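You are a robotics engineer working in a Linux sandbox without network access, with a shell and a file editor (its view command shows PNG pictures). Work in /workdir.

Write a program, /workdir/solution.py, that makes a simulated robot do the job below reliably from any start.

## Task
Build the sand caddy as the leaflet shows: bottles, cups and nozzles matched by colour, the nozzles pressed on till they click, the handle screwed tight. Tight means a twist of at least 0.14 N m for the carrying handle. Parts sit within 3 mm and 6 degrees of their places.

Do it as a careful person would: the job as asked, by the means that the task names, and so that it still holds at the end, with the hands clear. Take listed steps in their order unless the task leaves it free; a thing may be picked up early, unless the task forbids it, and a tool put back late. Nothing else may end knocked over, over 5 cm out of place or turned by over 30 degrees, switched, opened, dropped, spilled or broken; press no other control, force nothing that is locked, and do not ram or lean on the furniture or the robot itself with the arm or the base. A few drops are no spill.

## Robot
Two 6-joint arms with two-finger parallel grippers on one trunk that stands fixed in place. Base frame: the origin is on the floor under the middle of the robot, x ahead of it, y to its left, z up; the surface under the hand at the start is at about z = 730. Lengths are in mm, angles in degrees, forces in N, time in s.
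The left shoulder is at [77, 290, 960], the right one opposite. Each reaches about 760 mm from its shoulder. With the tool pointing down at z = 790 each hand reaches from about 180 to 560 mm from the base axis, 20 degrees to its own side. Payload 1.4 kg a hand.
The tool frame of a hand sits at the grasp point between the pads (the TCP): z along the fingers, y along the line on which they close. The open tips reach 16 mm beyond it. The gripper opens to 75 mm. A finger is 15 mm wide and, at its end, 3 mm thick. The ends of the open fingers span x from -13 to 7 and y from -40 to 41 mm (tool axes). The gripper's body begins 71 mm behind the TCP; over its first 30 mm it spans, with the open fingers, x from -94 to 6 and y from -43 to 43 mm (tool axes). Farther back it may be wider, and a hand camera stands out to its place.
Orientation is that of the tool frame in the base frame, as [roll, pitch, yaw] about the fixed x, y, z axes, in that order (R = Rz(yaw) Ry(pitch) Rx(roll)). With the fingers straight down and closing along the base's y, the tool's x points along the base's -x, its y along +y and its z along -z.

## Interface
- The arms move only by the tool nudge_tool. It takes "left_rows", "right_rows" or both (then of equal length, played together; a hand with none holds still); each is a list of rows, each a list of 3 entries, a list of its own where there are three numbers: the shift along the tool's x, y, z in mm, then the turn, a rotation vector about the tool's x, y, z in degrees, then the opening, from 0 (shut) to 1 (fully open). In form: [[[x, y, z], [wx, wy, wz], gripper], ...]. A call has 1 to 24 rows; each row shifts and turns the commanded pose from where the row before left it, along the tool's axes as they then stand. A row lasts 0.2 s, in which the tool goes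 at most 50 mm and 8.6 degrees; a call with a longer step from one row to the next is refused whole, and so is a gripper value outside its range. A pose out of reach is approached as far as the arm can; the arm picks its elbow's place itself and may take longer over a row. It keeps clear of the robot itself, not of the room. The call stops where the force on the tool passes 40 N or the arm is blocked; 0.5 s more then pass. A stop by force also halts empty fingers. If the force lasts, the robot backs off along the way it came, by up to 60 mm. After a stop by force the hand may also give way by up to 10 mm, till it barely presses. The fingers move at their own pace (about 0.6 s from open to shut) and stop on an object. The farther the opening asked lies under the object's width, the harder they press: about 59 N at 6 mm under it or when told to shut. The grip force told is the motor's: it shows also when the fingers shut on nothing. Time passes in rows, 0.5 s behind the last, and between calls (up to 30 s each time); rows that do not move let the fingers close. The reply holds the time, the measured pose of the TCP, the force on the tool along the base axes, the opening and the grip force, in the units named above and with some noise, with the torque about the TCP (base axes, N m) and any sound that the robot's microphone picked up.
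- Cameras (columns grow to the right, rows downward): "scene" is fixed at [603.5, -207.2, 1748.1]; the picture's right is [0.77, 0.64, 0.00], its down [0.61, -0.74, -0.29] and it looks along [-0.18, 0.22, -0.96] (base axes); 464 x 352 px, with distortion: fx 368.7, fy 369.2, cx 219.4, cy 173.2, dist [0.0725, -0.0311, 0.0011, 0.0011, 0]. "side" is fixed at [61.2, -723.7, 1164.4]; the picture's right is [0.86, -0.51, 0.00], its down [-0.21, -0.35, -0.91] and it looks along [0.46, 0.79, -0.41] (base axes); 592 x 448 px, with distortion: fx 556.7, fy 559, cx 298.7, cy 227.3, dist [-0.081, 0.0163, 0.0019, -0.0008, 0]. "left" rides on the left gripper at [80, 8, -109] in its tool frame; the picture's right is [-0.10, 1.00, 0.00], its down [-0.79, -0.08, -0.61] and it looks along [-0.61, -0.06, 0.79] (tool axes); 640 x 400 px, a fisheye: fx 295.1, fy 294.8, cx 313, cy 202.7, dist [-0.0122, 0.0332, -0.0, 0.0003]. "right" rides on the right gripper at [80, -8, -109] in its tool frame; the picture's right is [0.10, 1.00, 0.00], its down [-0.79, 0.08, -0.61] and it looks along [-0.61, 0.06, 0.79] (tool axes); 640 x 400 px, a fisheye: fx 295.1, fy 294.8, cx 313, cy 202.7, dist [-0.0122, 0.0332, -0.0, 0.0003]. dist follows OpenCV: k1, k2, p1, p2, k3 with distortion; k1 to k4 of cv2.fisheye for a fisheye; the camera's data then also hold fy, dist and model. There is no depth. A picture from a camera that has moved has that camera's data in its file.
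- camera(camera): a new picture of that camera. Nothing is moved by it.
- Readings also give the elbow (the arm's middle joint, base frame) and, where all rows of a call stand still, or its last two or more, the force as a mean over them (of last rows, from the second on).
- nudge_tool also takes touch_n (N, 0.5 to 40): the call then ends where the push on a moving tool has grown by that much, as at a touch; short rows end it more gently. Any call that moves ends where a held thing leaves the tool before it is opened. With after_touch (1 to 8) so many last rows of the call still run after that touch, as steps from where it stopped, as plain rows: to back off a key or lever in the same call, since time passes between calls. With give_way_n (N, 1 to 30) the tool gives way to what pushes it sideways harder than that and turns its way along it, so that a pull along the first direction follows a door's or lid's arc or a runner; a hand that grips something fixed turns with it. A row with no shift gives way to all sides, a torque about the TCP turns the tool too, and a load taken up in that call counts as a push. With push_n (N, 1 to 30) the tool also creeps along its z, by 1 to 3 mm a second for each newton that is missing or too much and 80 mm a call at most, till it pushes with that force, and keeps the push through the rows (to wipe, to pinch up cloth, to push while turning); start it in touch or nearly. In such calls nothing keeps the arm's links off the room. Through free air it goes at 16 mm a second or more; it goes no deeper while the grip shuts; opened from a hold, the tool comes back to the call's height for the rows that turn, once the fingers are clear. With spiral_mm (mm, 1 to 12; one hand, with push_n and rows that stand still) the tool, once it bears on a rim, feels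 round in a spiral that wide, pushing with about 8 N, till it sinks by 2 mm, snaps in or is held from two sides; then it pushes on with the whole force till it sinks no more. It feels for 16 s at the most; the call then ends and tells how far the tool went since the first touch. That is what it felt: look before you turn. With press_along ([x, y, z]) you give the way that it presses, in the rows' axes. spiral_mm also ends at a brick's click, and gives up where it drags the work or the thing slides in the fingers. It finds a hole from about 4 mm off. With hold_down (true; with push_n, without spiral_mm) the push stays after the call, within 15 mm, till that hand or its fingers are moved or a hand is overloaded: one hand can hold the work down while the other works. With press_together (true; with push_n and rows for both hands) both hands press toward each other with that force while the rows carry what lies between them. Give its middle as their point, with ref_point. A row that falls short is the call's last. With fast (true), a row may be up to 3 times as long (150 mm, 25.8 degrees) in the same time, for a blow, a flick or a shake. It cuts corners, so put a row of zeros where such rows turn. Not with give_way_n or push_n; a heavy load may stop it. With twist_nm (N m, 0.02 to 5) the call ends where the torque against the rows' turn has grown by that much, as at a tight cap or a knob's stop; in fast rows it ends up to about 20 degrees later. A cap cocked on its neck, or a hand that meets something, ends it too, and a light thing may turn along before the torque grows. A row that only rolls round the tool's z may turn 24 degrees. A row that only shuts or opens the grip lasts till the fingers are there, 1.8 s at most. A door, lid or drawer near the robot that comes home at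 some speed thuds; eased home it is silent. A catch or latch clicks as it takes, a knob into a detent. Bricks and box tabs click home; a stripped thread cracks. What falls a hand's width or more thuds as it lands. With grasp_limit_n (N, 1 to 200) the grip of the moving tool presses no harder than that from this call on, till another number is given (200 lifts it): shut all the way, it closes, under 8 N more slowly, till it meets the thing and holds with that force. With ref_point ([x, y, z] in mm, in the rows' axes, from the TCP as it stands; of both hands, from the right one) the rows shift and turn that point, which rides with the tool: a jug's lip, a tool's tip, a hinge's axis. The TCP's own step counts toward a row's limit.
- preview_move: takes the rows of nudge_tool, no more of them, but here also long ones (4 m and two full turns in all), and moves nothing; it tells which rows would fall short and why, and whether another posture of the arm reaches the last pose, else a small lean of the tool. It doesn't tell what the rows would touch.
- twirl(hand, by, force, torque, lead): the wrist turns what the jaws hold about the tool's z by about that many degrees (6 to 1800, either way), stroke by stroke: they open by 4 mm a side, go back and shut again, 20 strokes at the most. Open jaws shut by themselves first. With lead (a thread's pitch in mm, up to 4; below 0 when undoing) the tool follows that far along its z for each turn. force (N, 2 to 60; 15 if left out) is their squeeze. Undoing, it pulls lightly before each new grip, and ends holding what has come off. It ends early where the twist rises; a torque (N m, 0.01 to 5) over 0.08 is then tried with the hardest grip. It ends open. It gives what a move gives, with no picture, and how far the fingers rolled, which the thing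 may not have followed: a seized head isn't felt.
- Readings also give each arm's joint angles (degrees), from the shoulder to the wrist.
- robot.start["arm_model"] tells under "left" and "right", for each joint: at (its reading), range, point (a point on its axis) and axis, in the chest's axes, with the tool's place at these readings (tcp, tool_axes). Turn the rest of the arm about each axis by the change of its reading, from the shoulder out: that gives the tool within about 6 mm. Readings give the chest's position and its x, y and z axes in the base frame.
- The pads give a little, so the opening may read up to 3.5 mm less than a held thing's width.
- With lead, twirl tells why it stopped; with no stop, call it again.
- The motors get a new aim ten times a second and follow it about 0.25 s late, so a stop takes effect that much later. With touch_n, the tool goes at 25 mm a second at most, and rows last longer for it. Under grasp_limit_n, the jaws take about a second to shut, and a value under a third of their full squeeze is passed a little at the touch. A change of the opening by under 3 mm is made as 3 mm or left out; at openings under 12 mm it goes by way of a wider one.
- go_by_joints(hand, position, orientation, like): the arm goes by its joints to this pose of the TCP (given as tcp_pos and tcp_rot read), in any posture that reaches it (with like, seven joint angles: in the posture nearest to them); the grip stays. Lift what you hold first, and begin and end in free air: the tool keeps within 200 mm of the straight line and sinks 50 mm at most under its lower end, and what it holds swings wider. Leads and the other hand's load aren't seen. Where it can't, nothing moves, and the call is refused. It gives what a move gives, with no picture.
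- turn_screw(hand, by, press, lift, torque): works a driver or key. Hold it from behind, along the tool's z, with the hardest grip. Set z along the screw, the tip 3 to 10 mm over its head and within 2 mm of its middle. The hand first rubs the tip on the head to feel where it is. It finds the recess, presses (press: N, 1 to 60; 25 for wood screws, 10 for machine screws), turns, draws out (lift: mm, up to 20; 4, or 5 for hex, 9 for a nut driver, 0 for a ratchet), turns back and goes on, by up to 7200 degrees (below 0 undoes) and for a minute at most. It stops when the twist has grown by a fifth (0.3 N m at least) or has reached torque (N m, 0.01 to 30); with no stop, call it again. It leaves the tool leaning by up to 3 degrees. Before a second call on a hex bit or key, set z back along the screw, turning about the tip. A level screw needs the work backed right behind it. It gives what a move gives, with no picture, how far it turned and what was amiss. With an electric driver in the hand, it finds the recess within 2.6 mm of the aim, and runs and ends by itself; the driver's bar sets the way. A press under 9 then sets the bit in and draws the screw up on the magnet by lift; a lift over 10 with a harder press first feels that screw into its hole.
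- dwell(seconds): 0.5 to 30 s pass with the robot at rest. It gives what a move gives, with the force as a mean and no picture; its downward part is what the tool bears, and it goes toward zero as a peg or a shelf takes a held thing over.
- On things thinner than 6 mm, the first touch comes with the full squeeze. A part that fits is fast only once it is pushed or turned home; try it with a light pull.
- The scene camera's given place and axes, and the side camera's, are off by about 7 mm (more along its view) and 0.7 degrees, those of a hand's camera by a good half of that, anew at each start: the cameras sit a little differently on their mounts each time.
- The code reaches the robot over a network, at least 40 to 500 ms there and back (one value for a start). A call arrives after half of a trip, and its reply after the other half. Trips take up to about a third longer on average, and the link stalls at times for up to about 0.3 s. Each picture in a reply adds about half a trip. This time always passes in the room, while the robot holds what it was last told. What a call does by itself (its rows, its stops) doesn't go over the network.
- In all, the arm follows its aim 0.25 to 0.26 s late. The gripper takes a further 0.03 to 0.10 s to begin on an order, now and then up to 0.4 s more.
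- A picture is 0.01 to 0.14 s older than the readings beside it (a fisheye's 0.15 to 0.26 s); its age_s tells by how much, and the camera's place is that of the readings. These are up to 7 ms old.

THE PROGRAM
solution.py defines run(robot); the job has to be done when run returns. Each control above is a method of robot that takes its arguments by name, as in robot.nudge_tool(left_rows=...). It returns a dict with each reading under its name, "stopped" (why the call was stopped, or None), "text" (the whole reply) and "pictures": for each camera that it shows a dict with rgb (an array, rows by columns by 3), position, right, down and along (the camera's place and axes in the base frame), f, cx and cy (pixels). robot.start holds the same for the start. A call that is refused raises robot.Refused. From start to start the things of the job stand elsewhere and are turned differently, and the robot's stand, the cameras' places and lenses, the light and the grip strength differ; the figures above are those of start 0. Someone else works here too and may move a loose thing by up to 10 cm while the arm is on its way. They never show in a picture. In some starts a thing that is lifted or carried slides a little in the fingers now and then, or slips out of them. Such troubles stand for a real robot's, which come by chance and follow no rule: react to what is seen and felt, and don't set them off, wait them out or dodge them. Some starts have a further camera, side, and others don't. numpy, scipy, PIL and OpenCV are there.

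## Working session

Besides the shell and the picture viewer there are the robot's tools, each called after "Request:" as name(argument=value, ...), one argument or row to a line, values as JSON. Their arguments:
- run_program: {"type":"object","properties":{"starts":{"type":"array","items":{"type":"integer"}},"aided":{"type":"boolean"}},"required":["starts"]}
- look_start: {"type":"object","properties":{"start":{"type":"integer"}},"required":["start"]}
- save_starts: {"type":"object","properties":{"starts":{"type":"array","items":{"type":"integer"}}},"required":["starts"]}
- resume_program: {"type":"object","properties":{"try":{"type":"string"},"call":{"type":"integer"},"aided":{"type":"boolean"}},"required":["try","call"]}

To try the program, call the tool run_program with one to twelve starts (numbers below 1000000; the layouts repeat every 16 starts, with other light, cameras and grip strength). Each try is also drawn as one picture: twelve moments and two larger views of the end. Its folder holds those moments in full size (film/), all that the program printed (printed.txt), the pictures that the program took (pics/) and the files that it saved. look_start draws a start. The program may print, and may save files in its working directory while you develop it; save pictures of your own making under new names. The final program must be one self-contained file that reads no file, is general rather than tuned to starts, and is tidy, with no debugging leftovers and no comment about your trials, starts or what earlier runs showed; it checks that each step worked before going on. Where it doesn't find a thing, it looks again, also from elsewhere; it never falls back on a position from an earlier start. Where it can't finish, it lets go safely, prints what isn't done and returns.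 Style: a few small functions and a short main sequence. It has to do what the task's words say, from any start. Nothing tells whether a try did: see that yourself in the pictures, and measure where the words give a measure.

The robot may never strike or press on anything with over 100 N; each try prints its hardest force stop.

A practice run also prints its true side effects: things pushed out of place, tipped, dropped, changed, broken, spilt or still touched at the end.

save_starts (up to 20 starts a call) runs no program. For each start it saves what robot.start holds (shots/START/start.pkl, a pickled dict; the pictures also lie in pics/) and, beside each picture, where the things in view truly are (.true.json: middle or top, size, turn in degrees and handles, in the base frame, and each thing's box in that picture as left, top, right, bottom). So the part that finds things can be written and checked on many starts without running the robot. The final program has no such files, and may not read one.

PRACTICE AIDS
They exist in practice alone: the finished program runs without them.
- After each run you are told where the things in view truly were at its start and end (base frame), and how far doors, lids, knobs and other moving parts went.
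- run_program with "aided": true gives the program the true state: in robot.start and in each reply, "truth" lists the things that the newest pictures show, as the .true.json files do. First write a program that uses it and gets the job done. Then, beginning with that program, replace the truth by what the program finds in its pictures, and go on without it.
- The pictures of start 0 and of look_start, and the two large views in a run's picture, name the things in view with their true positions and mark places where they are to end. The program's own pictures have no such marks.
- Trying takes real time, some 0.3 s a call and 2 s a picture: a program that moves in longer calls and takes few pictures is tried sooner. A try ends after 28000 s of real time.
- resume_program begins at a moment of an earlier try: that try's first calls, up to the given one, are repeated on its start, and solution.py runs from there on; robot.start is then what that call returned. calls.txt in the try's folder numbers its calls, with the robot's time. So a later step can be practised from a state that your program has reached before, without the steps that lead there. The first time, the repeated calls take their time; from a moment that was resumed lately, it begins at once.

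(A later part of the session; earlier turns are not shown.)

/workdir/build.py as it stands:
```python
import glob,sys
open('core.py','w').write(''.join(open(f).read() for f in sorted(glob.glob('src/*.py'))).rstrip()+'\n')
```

```bash
cd /workdir && cat src/b_vision.py
```

```text
# ---------------------------------------------------------------- pictures

# paint: its direction in the plane of log(red / green) and log(blue / green), the tolerance, the least strength
PAINTS = {"red": (0, 22, 0.3), "yellow": (-82, 11, 0.5), "green": (-152, 18, 0.25), "blue": (120, 24, 0.22),
          "purple": (62, 24, 0.25), "wood": (-57, 18, 0.25)}
# a finger's outline in tool axes (y counts from its pad): down the outer side, round the tip, up the pad's far edge
FINGER = np.array([[8.39, 22.18, -54.76], [8.0, 8.73, -21.36], [7.75, 6.21, -14.6], [7.26, 2.62, 7.92], [7.6, 1.26, 12.3],
                   [4.9, 0, 15.02], [-5.29, 0, 15.23], [-17.5, 0, 1.72], [-32.47, 0, -22.28], [-49.64, 0, -47.31]])


def chroma(rgb):
    logs = np.log(np.maximum(rgb, 0) + 6)
    return logs[..., 0] - logs[..., 1], logs[..., 2] - logs[..., 1]


def likeness(rgb, paint):
    """How much colours look like a paint, from 0 to 1."""
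    red, blue = chroma(rgb)
    if paint not in PAINTS:
        return np.clip(3 - np.hypot(red, blue) / 0.12, 0, 1)
    hue, tolerance, strength = PAINTS[paint]
    off = (np.degrees(np.arctan2(blue, red)) - hue + 180) % 360 - 180
    return np.clip(2 - 1.2 * np.abs(off) / tolerance, 0, 1) * np.clip(2 * np.hypot(red, blue) / strength - 1, 0, 1)


def balanced(rgb):
    """The picture without its colour cast, judged by its grey things."""
    sample = cv2.GaussianBlur(rgb, (0, 0), 1.5)[::3, ::3].reshape(-1, 3)
    tints = np.stack(chroma(sample[(sample.max(1) > 30) & (sample.max(1) < 245)]), 1)
    cast = np.zeros(2)
    for window in (0.2, 0.14, 0.1, 0.07, 0.07):
        grey = tints[norm(tints - cast, axis=1) < window]
        cast = grey.mean(0) if len(grey) else cast
    return rgb / np.exp([cast[0], 0, cast[1]]).astype(np.float32)


class Picture:
    """A hand camera's picture. Points and rays are in the camera's frame."""

    def __init__(self, data):
        self.rgb = balanced(np.asarray(data["rgb"], np.float32))
        self.focal, self.centre = np.array([data["f"], data["fy"]]), np.array([data["cx"], data["cy"]])
        self.lens = np.array(data["dist"], float)
        self.clear = np.zeros(self.rgb.shape[:2], np.uint8)
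        cv2.circle(self.clear, tuple(int(c) for c in self.centre), int(1.12 * self.focal[0]), 1, -1)
        self.clear[:4] = self.clear[-4:] = self.clear[:, :4] = self.clear[:, -4:] = 0

    def pixels(self, points):
        out = np.maximum(norm(points[..., :2], axis=-1), 1e-9)
        angle = np.arctan2(out, points[..., 2])
        bent = angle * np.polyval([*self.lens[::-1], 1], angle * angle)
        return points[..., :2] * (bent / out)[..., None] * self.focal + self.centre

    def ray(self, pixel):
        flat = (np.asarray(pixel) - self.centre) / self.focal
        angles = np.linspace(0, 1.5, 300)
        angle = np.interp(norm(flat), angles * np.polyval([*self.lens[::-1], 1], angles ** 2), angles)
        return np.r_[flat / (norm(flat) + 1e-9) * np.sin(angle), np.cos(angle)]

    def sample(self, pixels, image=None):
        """The picture's (or another layer's) values at a grid of pixels."""
        pixels = pixels.astype(np.float32)
        return cv2.remap(self.rgb if image is None else image, pixels[..., 0], pixels[..., 1], cv2.INTER_LINEAR)

    def shows(self, pixels):
        return self.sample(pixels[None], self.clear)[0] > 0 if len(pixels) else np.zeros(0, bool)

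    def hide_gripper(self, tool, opening):
        body = [[8, y, -60] for y in (-70, -35, 0, 35, 70)] + [[30, y, -110] for y in (70, 0, -70)]
        finger = np.vstack([[8, 32, -64], FINGER, [-85, 0, -62], [8, 0, -75]]) + [0, opening / 2, 0]
        for corners in (np.array(body), finger, finger * [1, -1, 1]):
            shape = self.pixels(apply(tool, corners)).round().astype(np.int32)
            cv2.fillPoly(self.clear, [shape], 0)
            cv2.polylines(self.clear, [shape], True, 0, 5)

    def blobs(self, paint):
        """The middles and areas of the patches of a paint, largest first."""
        mask = (likeness(cv2.GaussianBlur(self.rgb, (0, 0), 1), paint) > 0.7).astype(np.uint8) & self.clear
        _, _, stats, middles = cv2.connectedComponentsWithStats(mask)
        found = sorted(zip(middles[1:], stats[1:, cv2.CC_STAT_AREA]), key=lambda blob: -blob[1])
        return [blob for blob in found if blob[1] >= 15]

    def edges(self, pixels, normals, paints, reach):
        """How far along each normal the edge of its paint lies, and how clear that edge is (0 to 1)."""
        offsets = np.arange(-round(reach) - 4, round(reach) + 4.01, 0.5)
        line = pixels[:, None] + offsets[:, None] * normals[:, None]
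        across = normals[:, None, ::-1] * [1, -1]
        colours = sum(self.sample(line + side * across) for side in (-1, 0, 1)) / 3
        vivid = colours - 0.6 * colours.mean(2, keepdims=True)
        slope = 2 * norm(gaussian_filter1d(vivid, 1.6, axis=1, order=1, mode="nearest"), axis=2)
        smooth = gaussian_filter1d(colours, 1.5, axis=1, mode="nearest")
        inner, outer = smooth[:, 4:-12], smooth[:, 13:-3]
        as_strong = np.clip(2 * np.hypot(*chroma(outer)) / (np.hypot(*chroma(inner)) + 1e-6) - 0.6, 0, 1)
        fitting = np.zeros(as_strong.shape)
        for paint in set(paints):
            at = paints == paint
            if paint == "finger":
                fitting[at] = np.clip((105 - inner[at].max(2)) / 25, 0, 1) * (outer[at].sum(2) > 1.2 * inner[at].sum(2))
            elif paint in COLOURS:
                fitting[at] = likeness(inner[at], paint) * (1 - 0.9 * likeness(outer[at], paint) * as_strong[at])
            else:
                fitting[at] = likeness(inner[at], paint)
        before, here, after, offsets = slope[:, 7:-9], slope[:, 8:-8], slope[:, 9:-7], offsets[8:-8]
        score = np.sqrt(here) * fitting * (here >= before) * (here > after) * (1 - 0.4 * (offsets / reach) ** 2)
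        best = np.arange(len(score)), score.argmax(1)
        finer = 0.25 * (before - after)[best] / np.minimum((before - 2 * here + after)[best], -1e-6)
        found = (score[best] > 0) & (fitting[best] > 0.4) & (here[best] > 2.5)
        return np.where(found, offsets[best[1]] + finer, 0), found * np.clip(here[best] / 8, 0, 1)


def cast(scene, rays):
    """What rays from the camera meet in a scene {thing: pose}: its number in the scene, the paint and the depth."""
    who, paints, depths = np.full(len(rays), -1), np.full(len(rays), "", "U8"), np.full(len(rays), np.inf)
    for number, (thing, where) in enumerate(scene.items()):
        for lathe, offset in thing.surfaces:
            near = np.flatnonzero(norm(np.cross(rays, apply(where @ offset, lathe.middle)), axis=1)
                                  < lathe.reach * norm(rays, axis=1))
            if len(near):
                back = inv(where @ offset)
                depth, paint = lathe.hit(back[:3, 3], rays[near] @ back[:3, :3].T)
                first = depth < depths[near]
                who[near[first]], paints[near[first]], depths[near[first]] = number, paint[first], depth[first]
    return who, paints, depths


def outline(picture, scene, thing):
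    """The visible borders of a thing's paints: points (in its frame), their pixels' outward normals, the paints."""
    where, number = scene[thing], list(scene).index(thing)
    points, tangents = [], []
    for lathe, offset in thing.surfaces:
        if set(lathe.paints) != {"plain"}:
            on, along = lathe.lines(inv(where @ offset)[:3, 3], np.clip(norm(where[:3, 3]) / 110, 1.2, 4))
            points.append(apply(offset, on))
            tangents.append(along @ (where @ offset)[:3, :3].T)
    points, tangents = np.vstack(points), np.vstack(tangents)
    seen = apply(where, points)
    side = np.cross(seen, tangents)
    side /= norm(side, axis=1, keepdims=True) + 1e-9
    (who_a, paint_a, depth_a), (who_b, paint_b, depth_b) = cast(scene, seen - 0.03 * side), cast(scene, seen + 0.03 * side)
    own_a = (who_a == number) & (paint_a != "plain") & (np.abs(depth_a - 1) < 0.03)
    own_b = (who_b == number) & (paint_b != "plain") & (np.abs(depth_b - 1) < 0.03)
    pixels = picture.pixels(seen)
    normals = (picture.pixels(seen + 0.1 * tangents) - pixels)[:, ::-1] * [1, -1]
    normals /= norm(normals, axis=1, keepdims=True) + 1e-12
    outward = ((picture.pixels(seen + 0.1 * side) - pixels) * normals).sum(1) * np.where(own_a, 1, -1)
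    keep = (paint_a != paint_b) & (own_a | own_b) & picture.shows(pixels)
    return points[keep], (normals * np.sign(outward)[:, None])[keep], np.where(own_a, paint_a, paint_b)[keep]


def fit(picture, borders, locate, mean, covariance, reaches):
    """Find the unknowns that lay borders on the picture's edges.

    borders(x) lists groups of (points, normals, paints); locate(x) gives each group's pose in the camera's frame.
    Returns the unknowns, their covariance and, for each group, how many points show and how many lie on an edge.
    """
    x, prior = mean.copy(), inv(covariance)
    for reach in reaches:
        groups = borders(x)
        normals, paints = np.vstack([group[1] for group in groups]), np.concatenate([group[2] for group in groups])
        if not len(paints):
            return mean, covariance, [(0, 0)] * len(groups)

        def pixels(at):
            return picture.pixels(np.vstack([apply(where, group[0]) for where, group in zip(locate(at), groups)]))

        here = pixels(x)
        offsets, clarity = picture.edges(here, normals, paints, reach)
        slopes = np.array([((pixels(x + 0.01 * unit) - here) * normals).sum(1) / 0.01 for unit in np.eye(len(x))]).T
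        move = np.zeros(len(x))
        for scale in reach * np.array([1, 0.5, 0.3, 0.3]):
            weights = clarity / (1 + ((slopes @ move - offsets) / scale) ** 2) ** 2 / (1.5 * scale) ** 2
            information = slopes.T @ (slopes * weights[:, None]) + prior
            move = np.linalg.solve(information, slopes.T @ (weights * offsets) + prior @ (mean - x))
        x = x + move
    on_edge = (clarity > 0) & (np.abs(slopes @ move - offsets) < 1.1)
    parts = np.split(on_edge, np.cumsum([len(group[0]) for group in groups])[:-1])
    return x, inv(information), [(len(part), int(part.sum())) for part in parts]


def find_mount(picture, mount, opening):
    """The camera's true pose in the tool's frame, from the fingers' outline in its picture."""
    ends = FINGER + [0, opening / 2, 0]
    points = np.linspace(ends[:-1], ends[1:], 15)[1::2].reshape(-1, 3)
    tangents = np.tile(np.diff(ends, axis=0), (7, 1))
    points, tangents = np.vstack([points, points * [1, -1, 1]]), np.vstack([tangents, tangents * [-1, 1, -1]])

    def locate(x):
        return [inv(mount @ step(x))]

    def borders(x):
        seen, further = (picture.pixels(apply(locate(x)[0], points + part * tangents)) for part in (0, 0.01))
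        normals = (further - seen)[:, ::-1] * [-1, 1]
        return [(points, normals / norm(normals, axis=1, keepdims=True), np.full(len(points), "finger"))]

    spread = np.diag(np.square([2, 2, 5, 0.3, 0.3, 0.3]))
    x, _, [(shown, matched)] = fit(picture, borders, locate, np.zeros(6), spread, (22, 16, 12, 8, 5, 3, 2, 2))
    return mount @ step(x), matched / shown
```

```bash
cd /workdir && cat src/c_arm.py
```

```text
# ---------------------------------------------------------------- the arms

JOINTS = [0, 1, 3, 4, 5, 6]
FRICTION = np.array([0.27, 0.75, 0.55, 0.48, 0.5, 0.43])  # how far a moving joint trails its command
PLAY = np.array([0.15, 0, 0, 0, 0.08, 0.08])  # how far a link trails its motor
# an arm's unknown errors: its base's pose, its joints' zeros, its sag, its hand's pose, and the hand's passing error
BASE, ZEROS, SAG, HAND, PASSING = slice(0, 6), slice(6, 12), slice(12, 15), slice(15, 21), slice(21, 27)
ERROR_SPREAD = np.array([15, 15, 4, 0.6, 0.8, 3, 0.1, 0.8, 0.8, 3, 2, 1.5, 0.3, 0.2, 0.3,
                         0.7, 0.5, 0.7, 0.2, 0.25, 0.2, 0.4, 0.5, 0.4, 0.1, 0.1, 0.1])
ELBOW_BEND = 38  # the least bend at which the elbow still steers well


class Arm:
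    """One arm: its kinematics, its calibration against the pictures, and its moves."""

    def __init__(self, robot, side):
        self.robot, self.side = robot, side
        start, model = robot.start, robot.start["arm_model"][side]
        chest = pose(Rotation.from_matrix(np.transpose(start["chest axes"])).as_matrix(), start["chest position"])
        self.zero, self.limits = np.array(model["at"])[JOINTS], np.array(model["range"])[JOINTS]
        self.points = apply(chest, model["point"])[JOINTS]
        self.axes = np.array(model["axis"])[JOINTS] @ chest[:3, :3].T
        self.axes /= norm(self.axes, axis=1, keepdims=True)
        self.home = chest @ pose(Rotation.from_matrix(np.transpose(model["tool_axes"])).as_matrix(), model["tcp"])
        self.base = self.points[0]
        self.errors, self.doubt = np.zeros(len(ERROR_SPREAD)), np.diag(ERROR_SPREAD ** 2)
        self.motors = self.links = self.zero
        self.read(start)
        self.command, self.in_step, self.grip = self.motors, False, 1.0
        camera = start["pictures"][side]
        axes = Rotation.from_matrix(np.transpose([camera["right"], camera["down"], camera["along"]])).as_matrix()
        self.mount = inv(self.chain(self.motors)[0]) @ pose(axes, camera["position"])

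    def chain(self, angles):
        """The tool's pose at these joint angles, with each joint's axis and point."""
        link, axes, points = np.eye(4), [], []
        for axis, point, angle in zip(self.axes, self.points, angles - self.zero):
            axes.append(link[:3, :3] @ axis)
            points.append(apply(link, point))
            turn = pose(axis * angle)
            turn[:3, 3] = point - turn[:3, :3] @ point
            link = link @ turn
        return link @ self.home, np.array(axes), np.array(points)

    def jacobian(self, angles):
        """The tool's shift (mm) and turn for a radian of each joint."""
        tool, axes, points = self.chain(angles)
        return np.vstack([np.cross(axes, tool[:3, 3] - points).T, axes.T])

    def true(self, links, errors=None):
        """Where the hand truly is when its links are at these angles."""
        errors = self.errors if errors is None else errors
        upper, fore, wrist = np.radians(np.cumsum(links[1:4]))
        sag = np.r_[0, errors[SAG] * [np.sin(upper), np.sin(fore), np.sin(wrist)], 0, 0]
        stand = pose(errors[BASE][3:], self.base + errors[BASE][:3]) @ pose(at=-self.base)
        return stand @ self.chain(links + errors[ZEROS] + sag)[0] @ step(errors[HAND] + errors[PASSING])

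    @property
    def pose(self):
        return self.true(self.links)

    def solve(self, goal, near=None, model=None):
        """The joint angles that put the hand at a pose, or None."""
        angles, weights = self.links if near is None else near, np.array([1, 1, 1, 200, 200, 200])
        for _ in range(30):
            tool = (model or self.true)(angles)
            miss = np.r_[goal[:3, 3] - tool[:3, 3], np.radians(change(goal @ inv(tool))[3:])] * weights
            if np.abs(miss).max() < 0.02:
                return angles
            slopes = self.jacobian(angles) * weights[:, None]
            turn = np.degrees(np.linalg.solve(slopes.T @ slopes + 20 * np.eye(6), slopes.T @ miss))
            angles = np.clip(angles + turn * min(1, 25 / np.abs(turn).max()), *(self.limits + [2, -2]).T)
        return None

    def reaches(self, goal):
        angles = self.solve(goal)
        return angles is not None and angles[2] > ELBOW_BEND

    def read(self, reply):
        side = self.side
        tool = pose(Rotation.from_euler("xyz", reply[f"{side}_tcp_rot"], degrees=True).as_matrix(), reply[f"{side}_tcp_pos"])
        rounded = np.array(reply[f"{side}_joint angles"])[JOINTS]
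        exact = self.solve(tool, rounded, lambda angles: self.chain(angles)[0])
        self.motors = rounded if exact is None else exact
        self.links = np.clip(self.links, self.motors - PLAY, self.motors + PLAY)
        self.opening, self.squeeze = reply[f"{side}_opening"], reply[f"{side}_grasp_force"]
        self.force, self.torque = np.array(reply[f"{side}_wrist_force"]), np.array(reply[f"{side}_torque"])
        self.reply = reply

    def send(self, commands, rest=2, **options):
        """Play joint commands, one a row, and then rest for some rows."""
        tools, rows = [self.chain(angles)[0] for angles in [self.command, *commands]], []
        for here, there in zip(tools, tools[1:]):
            whole = change(inv(here) @ there)
            count = int(max(norm(whole[:3]) / 48, norm(whole[3:]) / 8.4)) + 1
            for index in range(count):
                row = change(inv(between(here, there, index / count)) @ between(here, there, (index + 1) / count))
                rows.append([row[:3].tolist(), row[3:].tolist(), self.grip])
        rows += [[[0, 0, 0], [0, 0, 0], self.grip]] * rest
        for first in range(0, len(rows), 24):
            self.read(self.robot.nudge_tool(**{f"{self.side}_rows": rows[first:first + 24]}, **options))
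            if self.reply["stopped"] or "out of reach" in self.reply["text"]:
                self.command, self.in_step = self.motors, False
                return False
        self.command = commands[-1] if commands else self.command
        return True

    def get_in_step(self):
        """Make the robot's commanded pose known again. For free air only."""
        if not self.in_step:
            tool = self.chain(self.motors)[0]
            self.command, self.in_step = self.motors, True
            angles = Rotation.from_matrix(tool[:3, :3]).as_euler("xyz", degrees=True)
            self.read(self.robot.go_by_joints(hand=self.side, position=tool[:3, 3].tolist(), orientation=angles.tolist()))

    def follow(self, path, rest=2, **options):
        """Take the hand through true poses, one a row, each joint led by as much as its friction holds it back."""
        links, command, commands = self.links, self.command, []
        lead = command - self.motors
        for goal in path:
            ahead = self.solve(goal, links)
            if ahead is None:
                raise Failure(f"the {self.side} hand can't reach {goal[:3, 3].round()}")
            way, moving = np.sign(ahead - links), np.abs(ahead - links) > 0.025
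            lead = np.where(moving, way * np.clip(lead * way, FRICTION, 1.5 * FRICTION), lead)
            command = np.where(moving, ahead + way * PLAY + lead, command)
            links = np.where(moving, ahead, links)
            commands.append(command)
        return self.send(commands, rest, **options)

    def glide(self, *goals, pace=30, rest=2, **options):
        """Move in straight lines through true poses, at so many mm a row."""
        path = [self.pose]
        for goal in goals:
            start, whole = path[-1], change(inv(path[-1]) @ goal)
            count = int(max(norm(whole[:3]) / pace, norm(whole[3:]) / 6.5)) + 1
            path += [between(start, goal, (index + 1) / count) for index in range(count)]
        return self.follow(path[1:], rest, **options)

    def settle(self, goal, point=(0, 0, 0), within=0.5):
        """Move to a pose, and correct till a point (in the tool's frame) is that near to where it should be."""
        for _ in range(7):
            self.glide(goal, pace=12)
            if norm(apply(self.pose, point) - apply(goal, point)) < within:
                return True
        return False

    def set_opening(self, width, **options):
        self.grip = float(np.clip(width / 75, 0, 1))
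        self.send([], rest=2, **options)

    def picture(self):
        picture = Picture(self.robot.camera(camera=self.side)["pictures"][self.side])
        picture.hide_gripper(inv(self.mount), self.opening)
        return picture

    def calibrate_mount(self):
        for attempt in range(3):
            picture = Picture((self.robot.camera(camera=self.side) if attempt else self.robot.start)["pictures"][self.side])
            mount, match = find_mount(picture, self.mount, self.opening)
            if match > 0.6:
                self.mount = mount
                return
            self.glide(shifted(self.pose, (-15, 0, 15)))
        raise Failure(f"the {self.side} camera doesn't show its fingers")
```

```bash
cd /workdir && cat src/d_scene.py && cat dev.py && cat exp1.py
```

```text
# ---------------------------------------------------------------- seeing where things are

# how far a thing may be from where it is thought to be: shifts along and turns about its own axes
STILL = (0, 0, 0, 0, 0, 0)
RESTING = (2, 2, 0, 0, 0, 0)
ROUGH = (12, 12, 0, 0, 0, 0)
FOOT_RESTING = (1.5, 1.5, 0, 0, 0, 1)
FOOT_ROUGH = (12, 12, 0, 0, 0, 8)
NEAR, FAR = (6, 4, 2.5, 2), (16, 11, 7, 4, 2.5, 2)  # how many pixels an edge is sought from its border, round by round


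class Sighting:
    """One picture fitted with the arm's errors and the places of some things ({thing: spread}) as unknowns."""

    def __init__(self, arm, picture, things, loose, reaches=NEAR):
        self.arm, self.loose = arm, {thing: np.flatnonzero(spread) for thing, spread in loose.items()}
        self.things = [thing for thing in things if thing.place is not None]
        spreads = np.concatenate([np.array(spread, float)[self.loose[thing]] for thing, spread in loose.items()])
        mean = np.r_[arm.errors, 0 * spreads]
        covariance = np.diag(np.r_[0 * arm.errors, spreads ** 2])
        covariance[:len(arm.errors), :len(arm.errors)] = arm.doubt
        mean[PASSING] = covariance[PASSING] = covariance[:, PASSING] = 0
        covariance[PASSING, PASSING] = np.diag(ERROR_SPREAD[PASSING] ** 2)

        def borders(x):
            scene = dict(zip(self.things, self.in_camera(x, self.things)))
            return [outline(picture, scene, thing) for thing in loose]

        self.x, self.covariance, counts = fit(picture, borders, lambda x: self.in_camera(x, loose), mean, covariance, reaches)
        self.shown = {thing: shown for thing, (shown, _) in zip(loose, counts)}
        self.match = {thing: matched / max(shown, 25) for thing, (shown, matched) in zip(loose, counts)}

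    def places(self, x):
        places, first = {}, len(self.arm.errors)
        for thing, free in self.loose.items():
            move = np.zeros(6)
            move[free] = x[first:first + len(free)]
            middle = pose(at=UP * thing.height / 2)
            places[thing], first = thing.place @ middle @ step(move) @ inv(middle), first + len(free)
        return places

    def in_camera(self, x, things):
        hand, places = self.arm.true(self.arm.links, x[:len(self.arm.errors)]), self.places(x)

        def where(thing):
            if not isinstance(thing, Thing):
                return hand if thing is self.arm else pose() if thing is None else thing.pose
            return where(thing.carrier) @ places.get(thing, thing.place)

        back = inv(hand @ self.arm.mount)
        return [back @ where(thing) for thing in things]

    def sees(self, thing):
        return self.match[thing] > {"bottle": 0.42, "handle": 0.45}.get(thing.kind, 0.55)

    def accept(self):
        count = len(self.arm.errors)
        for thing, place in self.places(self.x).items():
            if self.sees(thing):
                thing.place = place
        self.arm.errors, self.arm.doubt = self.x[:count], self.covariance[:count, :count]


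def on_plane(arm, picture, pixel, height):
    """Where a pixel's ray meets a level plane; None if that is not on the table's reachable part."""
    camera = arm.pose @ arm.mount
    ray = camera[:3, :3] @ picture.ray(pixel)
    if ray[2] > -0.1:
        return None
    point = camera[:3, 3] + ray * (height - camera[2, 3]) / ray[2]
    return point if 120 < point[0] < 680 and abs(point[1]) < 680 else None


def guess_foot(arm, picture):
    """The foot's pose from the patches of its cups' colours, or None."""
    spots = {colour: [point[:2] for point in (on_plane(arm, picture, middle, TABLE + 24) for middle, _ in picture.blobs(colour)[:8])
                      if point is not None] for colour in COLOURS}
    cups = {colour: complex(*cup_place(colour)[:2, 3]) for colour in COLOURS}
    spots = [(cups[colour], complex(*spot)) for colour in COLOURS for spot in spots[colour]]
    best = []
    for cup_a, spot_a in spots:
        for cup_b, spot_b in spots:
            if cup_a != cup_b and abs(abs(spot_b - spot_a) / abs(cup_b - cup_a) - 1) < 0.2:
                turn = (spot_b - spot_a) / (cup_b - cup_a)
                agree = [(cup, spot) for cup, spot in spots if abs(spot_a + (cup - cup_a) * turn - spot) < 17]
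                best = max(best, agree, key=lambda pairs: len({cup for cup, _ in pairs}))
    if len({cup for cup, _ in best}) < 4:
        return None
    cups, spots = np.array(best).T
    turn = np.angle(np.vdot(cups - cups.mean(), spots - spots.mean()))
    middle = spots.mean() - cups.mean() * np.exp(1j * turn)
    return pose((0, 0, np.degrees(turn)), (middle.real, middle.imag, TABLE))


"""Development hooks: logs every call, keeps the truth, draws the fits."""
import numpy as np, pickle, cv2, os, time, core
from core import *
np.set_printoptions(precision=2,suppress=True,linewidth=200)
LOG=open('dev.txt','a',buffering=1)
def log(*a): print(*a,file=LOG)
class Spy:
    def __init__(s,robot): s.r=robot; s.start=robot.start; s.Refused=robot.Refused; s.truth={}; s.n=0; s.note(robot.start); s.t=robot.start['t']; s.pic=None
    def note(s,r):
        for t in r.get('truth') or []: s.truth[t['name']]=t
    def __getattr__(s,name):
        def call(**kw):
            r=getattr(s.r,name)(**kw); s.note(r); s.n+=1; s.t=r.get('t',s.t)
            if name=='camera': s.pic=r['pictures']; return r
            extra=[l for l in r['text'].split('\n') if not l.startswith(('t:','left_','right_','chest','left joints allow','right joints allow'))]
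            if extra or r['stopped']: log('   !!',s.n,name,r['stopped'],extra)
            return r
        return call
    def true(s,thing):
        n={'foot':'caddy foot','handle':'carrying handle'}.get(thing.name,thing.name.replace('bottle','sand bottle')); t=s.truth.get(n)
        return t and (t['centre'],t['yaw'],t['tilt'],t['foot_top_z'])
_init=Sighting.__init__; count=[0]; DRAW=[True]
def init(self,arm,picture,things,loose,reaches=NEAR):
    t0=time.process_time(); _init(self,arm,picture,things,loose,reaches); count[0]+=1
    mv=self.x[27:]
    log(f'   fit {count[0]} call {getattr(arm.robot,"n",0)}',' '.join(f'{t.name}:{self.match[t]:.2f}/{self.shown[t]}' for t in loose),'moved',mv if len(mv)<16 else '','pass',self.x[PASSING][:3],f'{time.process_time()-t0:.1f}s')
    if DRAW[0]:
        im=cv2.resize(np.clip(picture.rgb,0,255).astype(np.uint8)[...,::-1],None,fx=2,fy=2,interpolation=cv2.INTER_CUBIC)
        scene=dict(zip(self.things,self.in_camera(self.x,self.things)))
        for t in loose:
            p,n,pa=outline(picture,scene,t)
            if not len(p): continue
            uv=picture.pixels(apply(scene[t],p)); off,w=picture.edges(uv,n,pa,2)
            for u,o,ww in zip(uv,off,w): cv2.circle(im,tuple(((u+.5)*2-.5).round().astype(int).tolist()),1,(255,255,255) if ww>0 and abs(o)<1.1 else (0,0,255),-1)
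        os.makedirs('fit',exist_ok=True); cv2.imwrite(f'fit/{count[0]:03d}.jpg',im,[cv2.IMWRITE_JPEG_QUALITY,85])
Sighting.__init__=init
def state(arm,tag=''):
    p=arm.pose; log(f'{tag} call {arm.robot.n} t={arm.robot.t} {arm.side} at',p[:3,3],'head',round(heading_of(p),1),'tilt',round(180-lean_of(p),1),'lead',arm.command-arm.motors,'F',arm.force,'T',arm.torque,'open',arm.opening,arm.squeeze)
from dev import *
def calib(arm,foot,things):
    sg=1 if arm.side=='left' else -1
    arm.get_in_step(); arm.calibrate_mount()
    arm.glide(pointing(-sg*20,5,(360,sg*90,960)))
    pic=arm.picture(); foot.put(guess_foot(arm,pic)); log(foot.pose[:3,3],change(foot.pose)[5],arm.robot.true(foot))
    s=Sighting(arm,pic,things,{foot:STILL},FAR); s.accept()
    c=foot.pose[:3,3]; h0=np.degrees(np.arctan2(*(c-arm.base)[1::-1]))
    for dh,tilt,z,back in[(0,15,880,70),(35,15,830,50),(0,30,805,45),(-35,15,830,50),(0,5,840,80)]:
        a=np.radians(h0+dh); g=pointing(h0+dh,tilt,(c[0]-back*np.cos(a),c[1]-back*np.sin(a),z))
        while not arm.reaches(g): g=shifted(g,[-10*np.cos(np.radians(h0)),-10*np.sin(np.radians(h0)),0])
        arm.glide(g); e0=arm.pose; s=Sighting(arm,arm.picture(),things,{foot:STILL},FAR); s.accept(); log('  innovation',change(inv(e0)@arm.pose),'miss',change(inv(g)@e0))
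    log('errors',arm.errors)
def run(robot):
    robot=Spy(robot); L=Arm(robot,'left'); R=Arm(robot,'right'); foot=make_foot(); things=[foot]
    R.get_in_step(); R.glide(pointing(0,0,(280,-330,990)))
    calib(L,foot,things)
    # settle tests
    c=foot.pose[:3,3]; h0=np.degrees(np.arctan2(*(c-L.base)[1::-1])); rng=np.random.default_rng(0)
    g0=pointing(h0,22,(c[0]-10,c[1]+10,800))
    for i in range(6):
        g=shifted(g0,rng.normal(0,2,3))
        for k in range(6):
            L.glide(g,pace=12); m=L.pose[:3,3]-g[:3,3]; log('settle',i,k,m,'dq',L.solve(g)-L.links,'lead',L.command-L.motors)
            if norm(m)<.4: break
    # stiffness: press on the table with shut fingers
    L.set_opening(0)
    g=pointing(h0,22,(c[0]-130,c[1]+40,760)); L.glide(shifted(g,UP*50),g)
    for dz in (10,5,5,5,5,5,5,5,5,-10,-10,-10,-10):
        q=L.solve(shifted(L.chain(L.command)[0],-UP*dz),L.command,lambda a:L.chain(a)[0]); L.send([q],rest=3); state(L,'press')
        log('    tau',L.jacobian(L.motors).T@np.r_[L.force/1000,L.torque], 'tauF',L.jacobian(L.motors).T@np.r_[L.force/1000,0,0,0])
    L.glide(shifted(g,UP*60))
    # drag the foot by its stud
    L.set_opening(20)
    g=pointing(h0,22,c+UP*(WASHER_TOP+17)); L.glide(shifted(g,UP*60),shifted(g,UP*25))
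    s=Sighting(L,L.picture(),things,{foot:FOOT_RESTING}); s.accept()
    g=pointing(h0,22,foot.pose[:3,3]+UP*(WASHER_TOP+19))@pose(at=(0,0,0)); g=shifted(g,-g[:3,2]*[1,1,0]*8)
    L.settle(g); L.picture(); L.set_opening(0); state(L,'gripped'); L.picture()
    L.glide(shifted(g,UP*10),pace=5); state(L,'lifted'); L.picture(); log(robot.true(foot))
    L.glide(shifted(g,[-100,-30,10]),pace=10); state(L,'moved'); L.picture(); log(robot.true(foot))
    L.glide(shifted(g,[-100,-30,0]),pace=5); state(L,'down'); L.set_opening(20); L.glide(shifted(L.pose,UP*100)); L.picture(); log(robot.true(foot))
```

```bash
cd /workdir && python3 build.py && python3 -c "import core; print('ok')"
```

```text
ok
```

Request:
run_program(
  starts=[0],
  aided=true,
)

```text
start 0: the program ran to its end; ended at 108 s after 88 calls; force stops 0; side effects: none; picture: runs/005_start0/film.png
truly, at the start (base frame, mm): caddy foot middle [512.0, 38.0, 747.0], turned 28.0 degrees; red sand bottle middle [553.0, 227.0, 772.0], turned -140.0 degrees; yellow sand bottle middle [553.0, 415.0, 772.0], turned -65.0 degrees; green sand bottle middle [555.0, 321.0, 772.0], turned -90.0 degrees; blue sand bottle middle [295.0, 350.0, 768.0], turned 129.0 degrees; purple sand bottle middle [469.0, 275.0, 772.0], turned -65.0 degrees; red nozzle middle [532.0, -252.0, 749.0], turned -94.0 degrees; yellow nozzle middle [440.0, -332.0, 749.0], turned -94.0 degrees; green nozzle middle [454.0, -163.0, 749.0], turned -94.0 degrees; blue nozzle middle [448.0, -247.0, 749.0], turned -94.0 degrees; purple nozzle middle [536.0, -167.0, 749.0], turned -94.0 degrees; carrying handle middle [525.0, -347.0, 812.0], turned -94.0 degrees; nozzle tray middle [492.0, -254.0, 738.0], turned -94.0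 degrees; bottle tray middle [513.0, 321.0, 737.0], turned -90.0 degrees
truly, at the end (base frame, mm): caddy foot middle [441.0, 25.0, 747.0], turned 61.0 degrees; red sand bottle middle [553.0, 227.0, 772.0], turned -140.0 degrees; yellow sand bottle middle [553.0, 415.0, 772.0], turned -65.0 degrees; green sand bottle middle [555.0, 321.0, 772.0], turned -90.0 degrees; blue sand bottle middle [295.0, 350.0, 768.0], turned 129.0 degrees; purple sand bottle middle [469.0, 275.0, 772.0], turned -65.0 degrees; red nozzle middle [532.0, -252.0, 749.0], turned -94.0 degrees; yellow nozzle middle [440.0, -332.0, 749.0], turned -94.0 degrees; green nozzle middle [454.0, -163.0, 749.0], turned -94.0 degrees; blue nozzle middle [448.0, -247.0, 749.0], turned -94.0 degrees; purple nozzle middle [536.0, -167.0, 749.0], turned -94.0 degrees; carrying handle middle [525.0, -347.0, 812.0], turned -94.0 degrees; nozzle tray middle [492.0, -254.0, 738.0], turned -94.0 degrees; caddy leaflet middle [756.0, 52.0, 863.0], turned -86.0 degrees; bottle tray middle [513.0, 321.0, 737.0], turned -90.0 degrees; batik mat middle [731.0, -292.0, 754.0], its own corners [[811.0, -251.0, 731.0], [729.0, -390.0, 733.0], [788.0, -340.0, 754.0], [672.0, -224.0, 731.0]], 22% lying open
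```

```bash
cd /workdir && cat runs/005_start0/dev.txt | cut -c1-260; ls runs/005_start0 runs/005_start0/fit
```

```text
[520.97  22.   730.  ] -63.602994645128156 ([512.0, 38.0, 747.0], 28.0, 0, [730.0, 764.0])
   fit 1 call 5 foot:0.93/368 moved [] pass [-0.01 -0.   -0.01] 0.1s
   fit 2 call 7 foot:0.96/512 moved [] pass [ 0.06 -0.09  0.05] 0.1s
  innovation [ 0.4  -1.7   0.54  0.22  0.07  0.07] miss [-0.11  1.53 -0.59  0.05 -0.01  0.13]
   fit 3 call 9 foot:0.96/557 moved [] pass [-0.2  -0.03  0.02] 0.1s
  innovation [-1.   -0.   -0.16  0.   -0.07 -0.12] miss [ 0.68  0.04 -0.02 -0.07  0.08 -0.11]
   fit 4 call 11 foot:0.91/516 moved [] pass [ 0.32 -0.05  0.29] 0.1s
  innovation [1.21 0.29 0.76 0.05 0.06 0.21] miss [ 4.26  0.39  1.67 -0.05  0.64  0.25]
   fit 5 call 13 foot:0.96/552 moved [] pass [-0.15  0.22 -0.06] 0.1s
  innovation [-0.76  0.51 -0.44 -0.1  -0.03 -0.04] miss [ 0.78  0.56 -1.1   0.06 -0.1  -0.14]
   fit 6 call 15 foot:0.93/480 moved [] pass [-0.18  0.17  0.09] 0.1s
  innovation [-0.12 -0.01  0.2  -0.01  0.01 -0.09] miss [ 0.3  -0.27  1.98  0.04  0.12  0.06]
errors [23.39 -4.92 -1.54  0.33 -0.15 -1.01  0.    0.03  0.37  1.86 -0.27  0.93 -0.08 -0.16  0.36  0.27  0.02 -0.35 -0.01 -0.02 -0.02 -0.18  0.17  0.09 -0.01  0.01 -0.05]
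settle 0 0 [-0.49  2.73  0.08] dq [ 0.1   0.39 -0.69  0.26 -0.44 -0.06] lead [-0.17  1.14 -0.14 -0.22  0.1  -0.49]
settle 0 1 [-2.13  1.09 -1.37] dq [ 0.03  0.12 -0.48  0.02  0.24  0.25] lead [ 0.3   1.24 -1.03  0.5  -0.26 -0.24]
settle 0 2 [-0.8  -0.   -2.09] dq [-0.12 -0.24 -0.01  0.01 -0.23 -0.09] lead [ 0.19  0.88 -0.84  0.49  0.27  0.34]
settle 0 3 [-0.32 -0.84 -0.72] dq [-0.05 -0.14  0.09 -0.    0.17  0.07] lead [-0.32 -0.89 -0.73  0.48 -0.34 -0.35]
settle 0 4 [-2.41  3.81 -3.5 ] dq [ 0.1  -0.04 -0.63 -0.07 -0.38  0.01] lead [-0.23 -0.93 -0.08  0.41  0.12  0.44]
settle 0 5 [ 0.01 -0.95 -0.15] dq [ 0.05  0.   -0.08  0.23  0.36 -0.22] lead [ 0.32 -0.93 -0.63 -0.25 -0.14  0.21]
settle 1 0 [-0.43  0.2  -0.18] dq [-0.11  0.06 -0.14  0.04 -0.3   0.03] lead [ 0.21  0.81 -0.77  0.52  0.2  -0.4 ]
settle 1 1 [-1.31 -0.3  -0.25] dq [-0.03  0.07 -0.16 -0.06  0.21 -0.11] lead [-0.3   0.87 -0.92  0.46 -0.3   0.32]
settle 1 2 [1.9  0.01 0.38] dq [ 0.06 -0.11  0.24  0.13 -0.13  0.18] lead [-0.25  0.77 -0.59 -0.35  0.37 -0.25]
settle 1 3 [-6.1   3.42 -6.46] dq [ 0.   -0.09 -1.17  0.01  0.08 -0.17] lead [ 0.27 -0.84 -0.62  0.49 -0.42  0.26]
settle 1 4 [ 1.07 -0.35  1.41] dq [-0.04 -0.07  0.46 -0.33 -0.22 -0.  ] lead [ 0.23 -0.91 -0.15  0.15  0.28 -0.43]
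settle 1 5 [-0.17  0.67 -1.86] dq [ 0.11 -0.1  -0.27  0.32  0.23  0.23] lead [-0.16 -1.01  0.28 -0.16 -0.27 -0.2 ]
settle 2 0 [ 1.73 -0.47  3.27] dq [ 0.01 -0.05  0.87 -0.76 -0.1   0.22] lead [-0.26  0.7   0.32 -0.28  0.4  -0.21]
settle 2 1 [ 0.71 -0.32  0.74] dq [ 0.04  0.11 -0.08  0.22  0.09  0.04] lead [-0.23 -0.64  0.47 -0.26 -0.41  0.47]
settle 2 2 [-0.68  0.45  0.23] dq [ 0.03 -0.    0.11 -0.35  0.09  0.04] lead [ 0.3   0.75 -0.44  0.13  0.65  0.51]
settle 2 3 [-1.15  0.76 -2.67] dq [ 0.   -0.14 -0.34  0.24 -0.05 -0.17] lead [ 0.31  0.61  0.21 -0.24  0.6   0.34]
settle 2 4 [-2.79 -0.5  -1.67] dq [-0.17  0.03 -0.39  0.02  0.17  0.06] lead [ 0.14 -0.72 -0.94  0.5  -0.33 -0.37]
settle 2 5 [-0.1  -0.28 -0.52] dq [-0.11 -0.09  0.06 -0.01 -0.29 -0.27] lead [-0.38  0.66 -0.77  0.48  0.21  0.16]
settle 3 0 [-2.39  0.51 -4.97] dq [-0.03 -0.32 -0.53  0.41  0.16 -0.19] lead [ 0.24 -1.07  0.02 -0.07 -0.34  0.24]
settle 3 1 [-0.75  1.25 -0.89] dq [ 0.06 -0.08  0.01 -0.27  0.04  0.36] lead [-0.21 -1.16 -0.54  0.21  0.54 -0.07]
settle 3 2 [ 4.15 -1.76  3.31] dq [ 0.01  0.02  0.58  0.25 -0.27 -0.16] lead [ 0.28 -1.1   0.03 -0.23  0.27  0.27]
settle 3 3 [-1.26 -0.34  0.27] dq [-0.14  0.1  -0.09 -0.16 -0.08  0.01] lead [ 0.13 -1.02  0.46  0.32 -0.58 -0.42]
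settle 3 4 [ 0.17 -0.26 -0.36] dq [-0.06 -0.05 -0.01  0.11 -0.07  0.26] lead [-0.33  0.7  -0.56 -0.37 -0.65 -0.17]
settle 3 5 [-0.36  0.43  0.48] dq [ 0.08  0.04  0.08 -0.26  0.23  0.18] lead [-0.25 -0.71 -0.47  0.22 -0.42  0.61]
settle 4 0 [-0.6   0.9  -1.31] dq [ 0.07 -0.2   0.11 -0.27 -0.02 -0.29] lead [ 0.34 -0.95  0.66 -0.74  0.48  0.32]
settle 4 1 [-0.67  0.53 -2.96] dq [-0.06 -0.21 -0.3   0.37 -0.15  0.17] lead [ 0.28 -1.16  0.36 -0.35  0.35 -0.26]
settle 4 2 [-1.44  0.24  0.25] dq [ 0.01  0.2  -0.27 -0.07  0.17 -0.16] lead [-0.26 -0.93 -0.82  0.41 -0.33  0.27]
settle 4 3 [2.87 0.79 1.56] dq [0.25 0.08 0.14 0.23 0.01 0.08] lead [-0.02  0.83 -0.68 -0.25  0.51 -0.35]
settle 4 4 [-2.58  2.85 -3.18] dq [ 0.05  0.05 -0.77  0.17 -0.21 -0.03] lead [ 0.32  0.88 -0.22  0.65  0.29  0.4 ]
settle 4 5 [-3.12  0.76 -1.67] dq [-0.11 -0.03 -0.23 -0.39  0.03  0.03] lead [ 0.21  0.85 -0.78  0.26 -0.47 -0.4 ]
settle 5 0 [ 1.59 -1.3   1.15] dq [-0.01 -0.22  0.66 -0.28  0.12  0.21] lead [-0.28  0.63 -0.12  0.2  -0.38 -0.22]
settle 5 1 [-0.25  1.56 -2.8 ] dq [ 0.11 -0.15 -0.38  0.38 -0.08  0.02] lead [-0.16 -0.9   0.17 -0.1   0.42  0.45]
settle 5 2 [-1.96  0.38 -0.63] dq [ 0.03 -0.11  0.15 -0.59  0.28 -0.15] lead [ 0.3  -1.01 -0.4  -0.11 -0.22  0.29]
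settle 5 3 [-0.95  0.38 -1.19] dq [-0.09 -0.09 -0.08 -0.08 -0.2   0.05] lead [ 0.2  -1.1   0.47 -0.56  0.3  -0.39]
settle 5 4 [ 1.05 -0.69  1.3 ] dq [ 0.04  0.22 -0.19  0.42  0.13 -0.04] lead [-0.23 -0.87 -0.74 -0.14 -0.37  0.39]
settle 5 5 [ 0.93 -0.58  2.14] dq [-0.03  0.08  0.34 -0.26 -0.03  0.2 ] lead [ 0.24  0.83 -0.4   0.22  0.47 -0.23]
press call 54 t=65.8 left at [389.39  63.58 750.24] head -31.0 tilt 21.8 lead [ 0.32  1.04  0.18 -0.62  0.56  0.41] F [0.3 0.3 0.2] T [ 0.01  0.05 -0.04] open 0.0 44.9
    tau [-0.13 -0.04 -0.03  0.02  0.03 -0.05] tauF [-0.17 -0.09 -0.07 -0.03  0.07 -0.02]
press call 55 t=67.2 left at [389.85  63.27 745.75] head -31.0 tilt 21.8 lead [ 0.33  1.05  0.32 -0.78  0.56  0.42] F [-0.2  0.   2.5] T [ 0.05  0.08 -0.01] open 0.0 44.9
    tau [ 0.06 -0.81 -0.4  -0.01 -0.02 -0.01] tauF [ 0.05 -0.9  -0.49 -0.11 -0.01  0.  ]
press call 56 t=68.5 left at [389.85  63.27 745.35] head -31.0 tilt 21.8 lead [ 0.33  1.85  0.4  -1.65  0.56  0.42] F [-1.   1.6  6.9] T [-0.01  0.08  0.  ] open 0.0 45.0
    tau [-0.28 -2.16 -0.74  0.08  0.08 -0.02] tauF [-0.28 -2.22 -0.8   0.02  0.13 -0.04]
press call 57 t=69.9 left at [389.83  63.32 745.15] head -31.0 tilt 21.8 lead [ 0.35  2.69  0.44 -2.55  0.53  0.35] F [-1.7  2.1 11.3] T [ 0.    0.11 -0.05] open 0.0 44.8
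    tau [-0.22 -3.6  -1.33  0.06  0.06 -0.06] tauF [-0.27 -3.69 -1.42 -0.03  0.14 -0.04]
press call 58 t=71.2 left at [389.79  63.36 744.65] head -31.0 tilt 21.8 lead [ 0.37  3.5   0.45 -3.37  0.54  0.36] F [-4.6  2.7 16. ] T [ 0.07  0.09 -0.02] open 0.0 45.0
    tau [ 0.23 -4.77 -1.2   0.45 -0.05 -0.02] tauF [ 0.21 -4.88 -1.32  0.33 -0.05  0.  ]
press call 59 t=72.6 left at [389.78  63.33 743.95] head -31.0 tilt 21.8 lead [ 0.27  4.27  0.47 -4.16  0.44  0.37] F [-5.5  4.  19.5] T [ 0.05  0.11 -0.05] open 0.0 45.0
    tau [ 0.06 -5.75 -1.33  0.61  0.01 -0.07] tauF [ 0.01 -5.87 -1.45  0.49  0.05 -0.03]
press call 60 t=74.0 left at [389.76  63.42 743.45] head -30.9 tilt 21.8 lead [ 0.28  5.11  0.44 -4.97  0.4   0.28] F [-7.6  5.3 24. ] T [ 0.06  0.11 -0.03] open 0.0 45.2
    tau [ 0.11 -6.91 -1.27  0.94  0.   -0.06] tauF [ 0.08 -7.03 -1.39  0.81  0.03 -0.03]
press call 61 t=75.4 left at [389.89  63.25 743.27] head -30.9 tilt 21.7 lead [ 0.27  5.92  0.58 -6.02  0.41  0.26] F [-9.1  5.5 26.3] T [0.07 0.17 0.04] open 0.0 44.7
    tau [ 0.33 -7.44 -1.16  1.18 -0.11  0.04] tauF [ 0.37 -7.62 -1.34  1.01 -0.08 -0.01]
press call 62 t=76.7 left at [389.94  63.21 742.89] head -30.9 tilt 21.6 lead [ 0.27  6.73  0.65 -7.    0.46  0.35] F [-10.2   7.9  31.1] T [0.17 0.17 0.03] open 0.0 45.0
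    tau [-0.17 -8.69 -1.17  1.53  0.19 -0.07] tauF [-0.14 -8.92 -1.4   1.29  0.14 -0.07]
press call 63 t=78.1 left at [389.83  62.9  743.79] head -30.9 tilt 21.6 lead [ 0.22  5.02  0.78 -5.42  0.44  0.31] F [-7.9  6.  23.5] T [ 0.13  0.13 -0.03] open 0.0 44.2
    tau [-0.04 -6.54 -0.82  1.2   0.1  -0.1 ] tauF [-0.07 -6.72 -1.01  1.02  0.09 -0.05]
press call 64 t=79.5 left at [389.49  63.16 744.49] head -30.9 tilt 21.6 lead [ 0.28  3.39  0.66 -3.67  0.47  0.37] F [-4.7  2.6 16.2] T [ 0.09  0.11 -0.04] open 0.0 44.9
    tau [ 0.31 -4.81 -1.2   0.48 -0.08 -0.04] tauF [ 0.27 -4.95 -1.35  0.34 -0.07  0.01]
press call 65 t=80.8 left at [389.68  63.   745.28] head -30.9 tilt 21.6 lead [ 0.31  1.73  0.65 -2.    0.48  0.39] F [-2.7  1.9 10.1] T [0.03 0.08 0.  ] open 0.0 45.4
    tau [ 0.02 -3.01 -0.77  0.29 -0.   -0.01] tauF [ 0.02 -3.09 -0.86  0.21  0.02 -0.01]
press call 66 t=82.2 left at [389.79  62.92 746.28] head -31.0 tilt 21.6 lead [ 0.36  0.17  0.52 -0.3   0.5   0.44] F [0.  0.1 2.5] T [-0.03  0.02  0.03] open 0.0 44.8
    tau [-0.06 -0.93 -0.54 -0.13 -0.    0.04] tauF [-0.03 -0.93 -0.54 -0.13  0.02 -0.  ]
   fit 7 call 70 foot:0.94/709 moved [ 1.24 -2.13 -0.23] pass [-0.09  0.27 -0.22] 0.1s
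gripped call 79 t=97.4 left at [518.98  22.65 766.53] head -31.3 tilt 22.3 lead [-0.09  1.29  0.83  0.67 -0.56  0.02] F [-0.6  0.3  4.2] T [ 0.   -0.01  0.01] open 7.3 58.8
lifted call 81 t=98.8 left at [519.31  22.42 769.01] head -31.3 tilt 22.4 lead [ 0.46 -1.37 -0.93  2.04 -0.59  0.86] F [ 1.   1.6 -6.3] T [-0.16 -0.05 -0.02] open 7.3 59.6
([512.0, 38.0, 747.0], 28.0, 0, [730.0, 764.0])
moved call 83 t=102.1 left at [443.89   9.35 769.28] head -26.2 tilt 25.0 lead [ 2.99 -2.18  0.17  3.08 -3.38 -0.21] F [ 8.4  4.1 -5.4] T [-0.66  0.15  0.1 ] open 7.3 58.9
([441.0, 26.0, 747.0], 61.0, 0, [730.0, 764.0])
down call 85 t=104.6 left at [443.27   9.47 767.74] head -26.4 tilt 24.9 lead [ 2.94  0.76 -0.5   2.63 -4.66 -1.06] F [5.  8.1 0.2] T [-0.71  0.09  0.16] open 7.3 58.8
([441.0, 25.0, 747.0], 61.0, 0, [730.0, 764.0])
runs/005_start0:
calls.txt
dev.txt
film
film.png
fit
pics
printed.txt
solution.py

runs/005_start0/fit:
001.jpg
002.jpg
003.jpg
004.jpg
005.jpg
006.jpg
007.jpg
```

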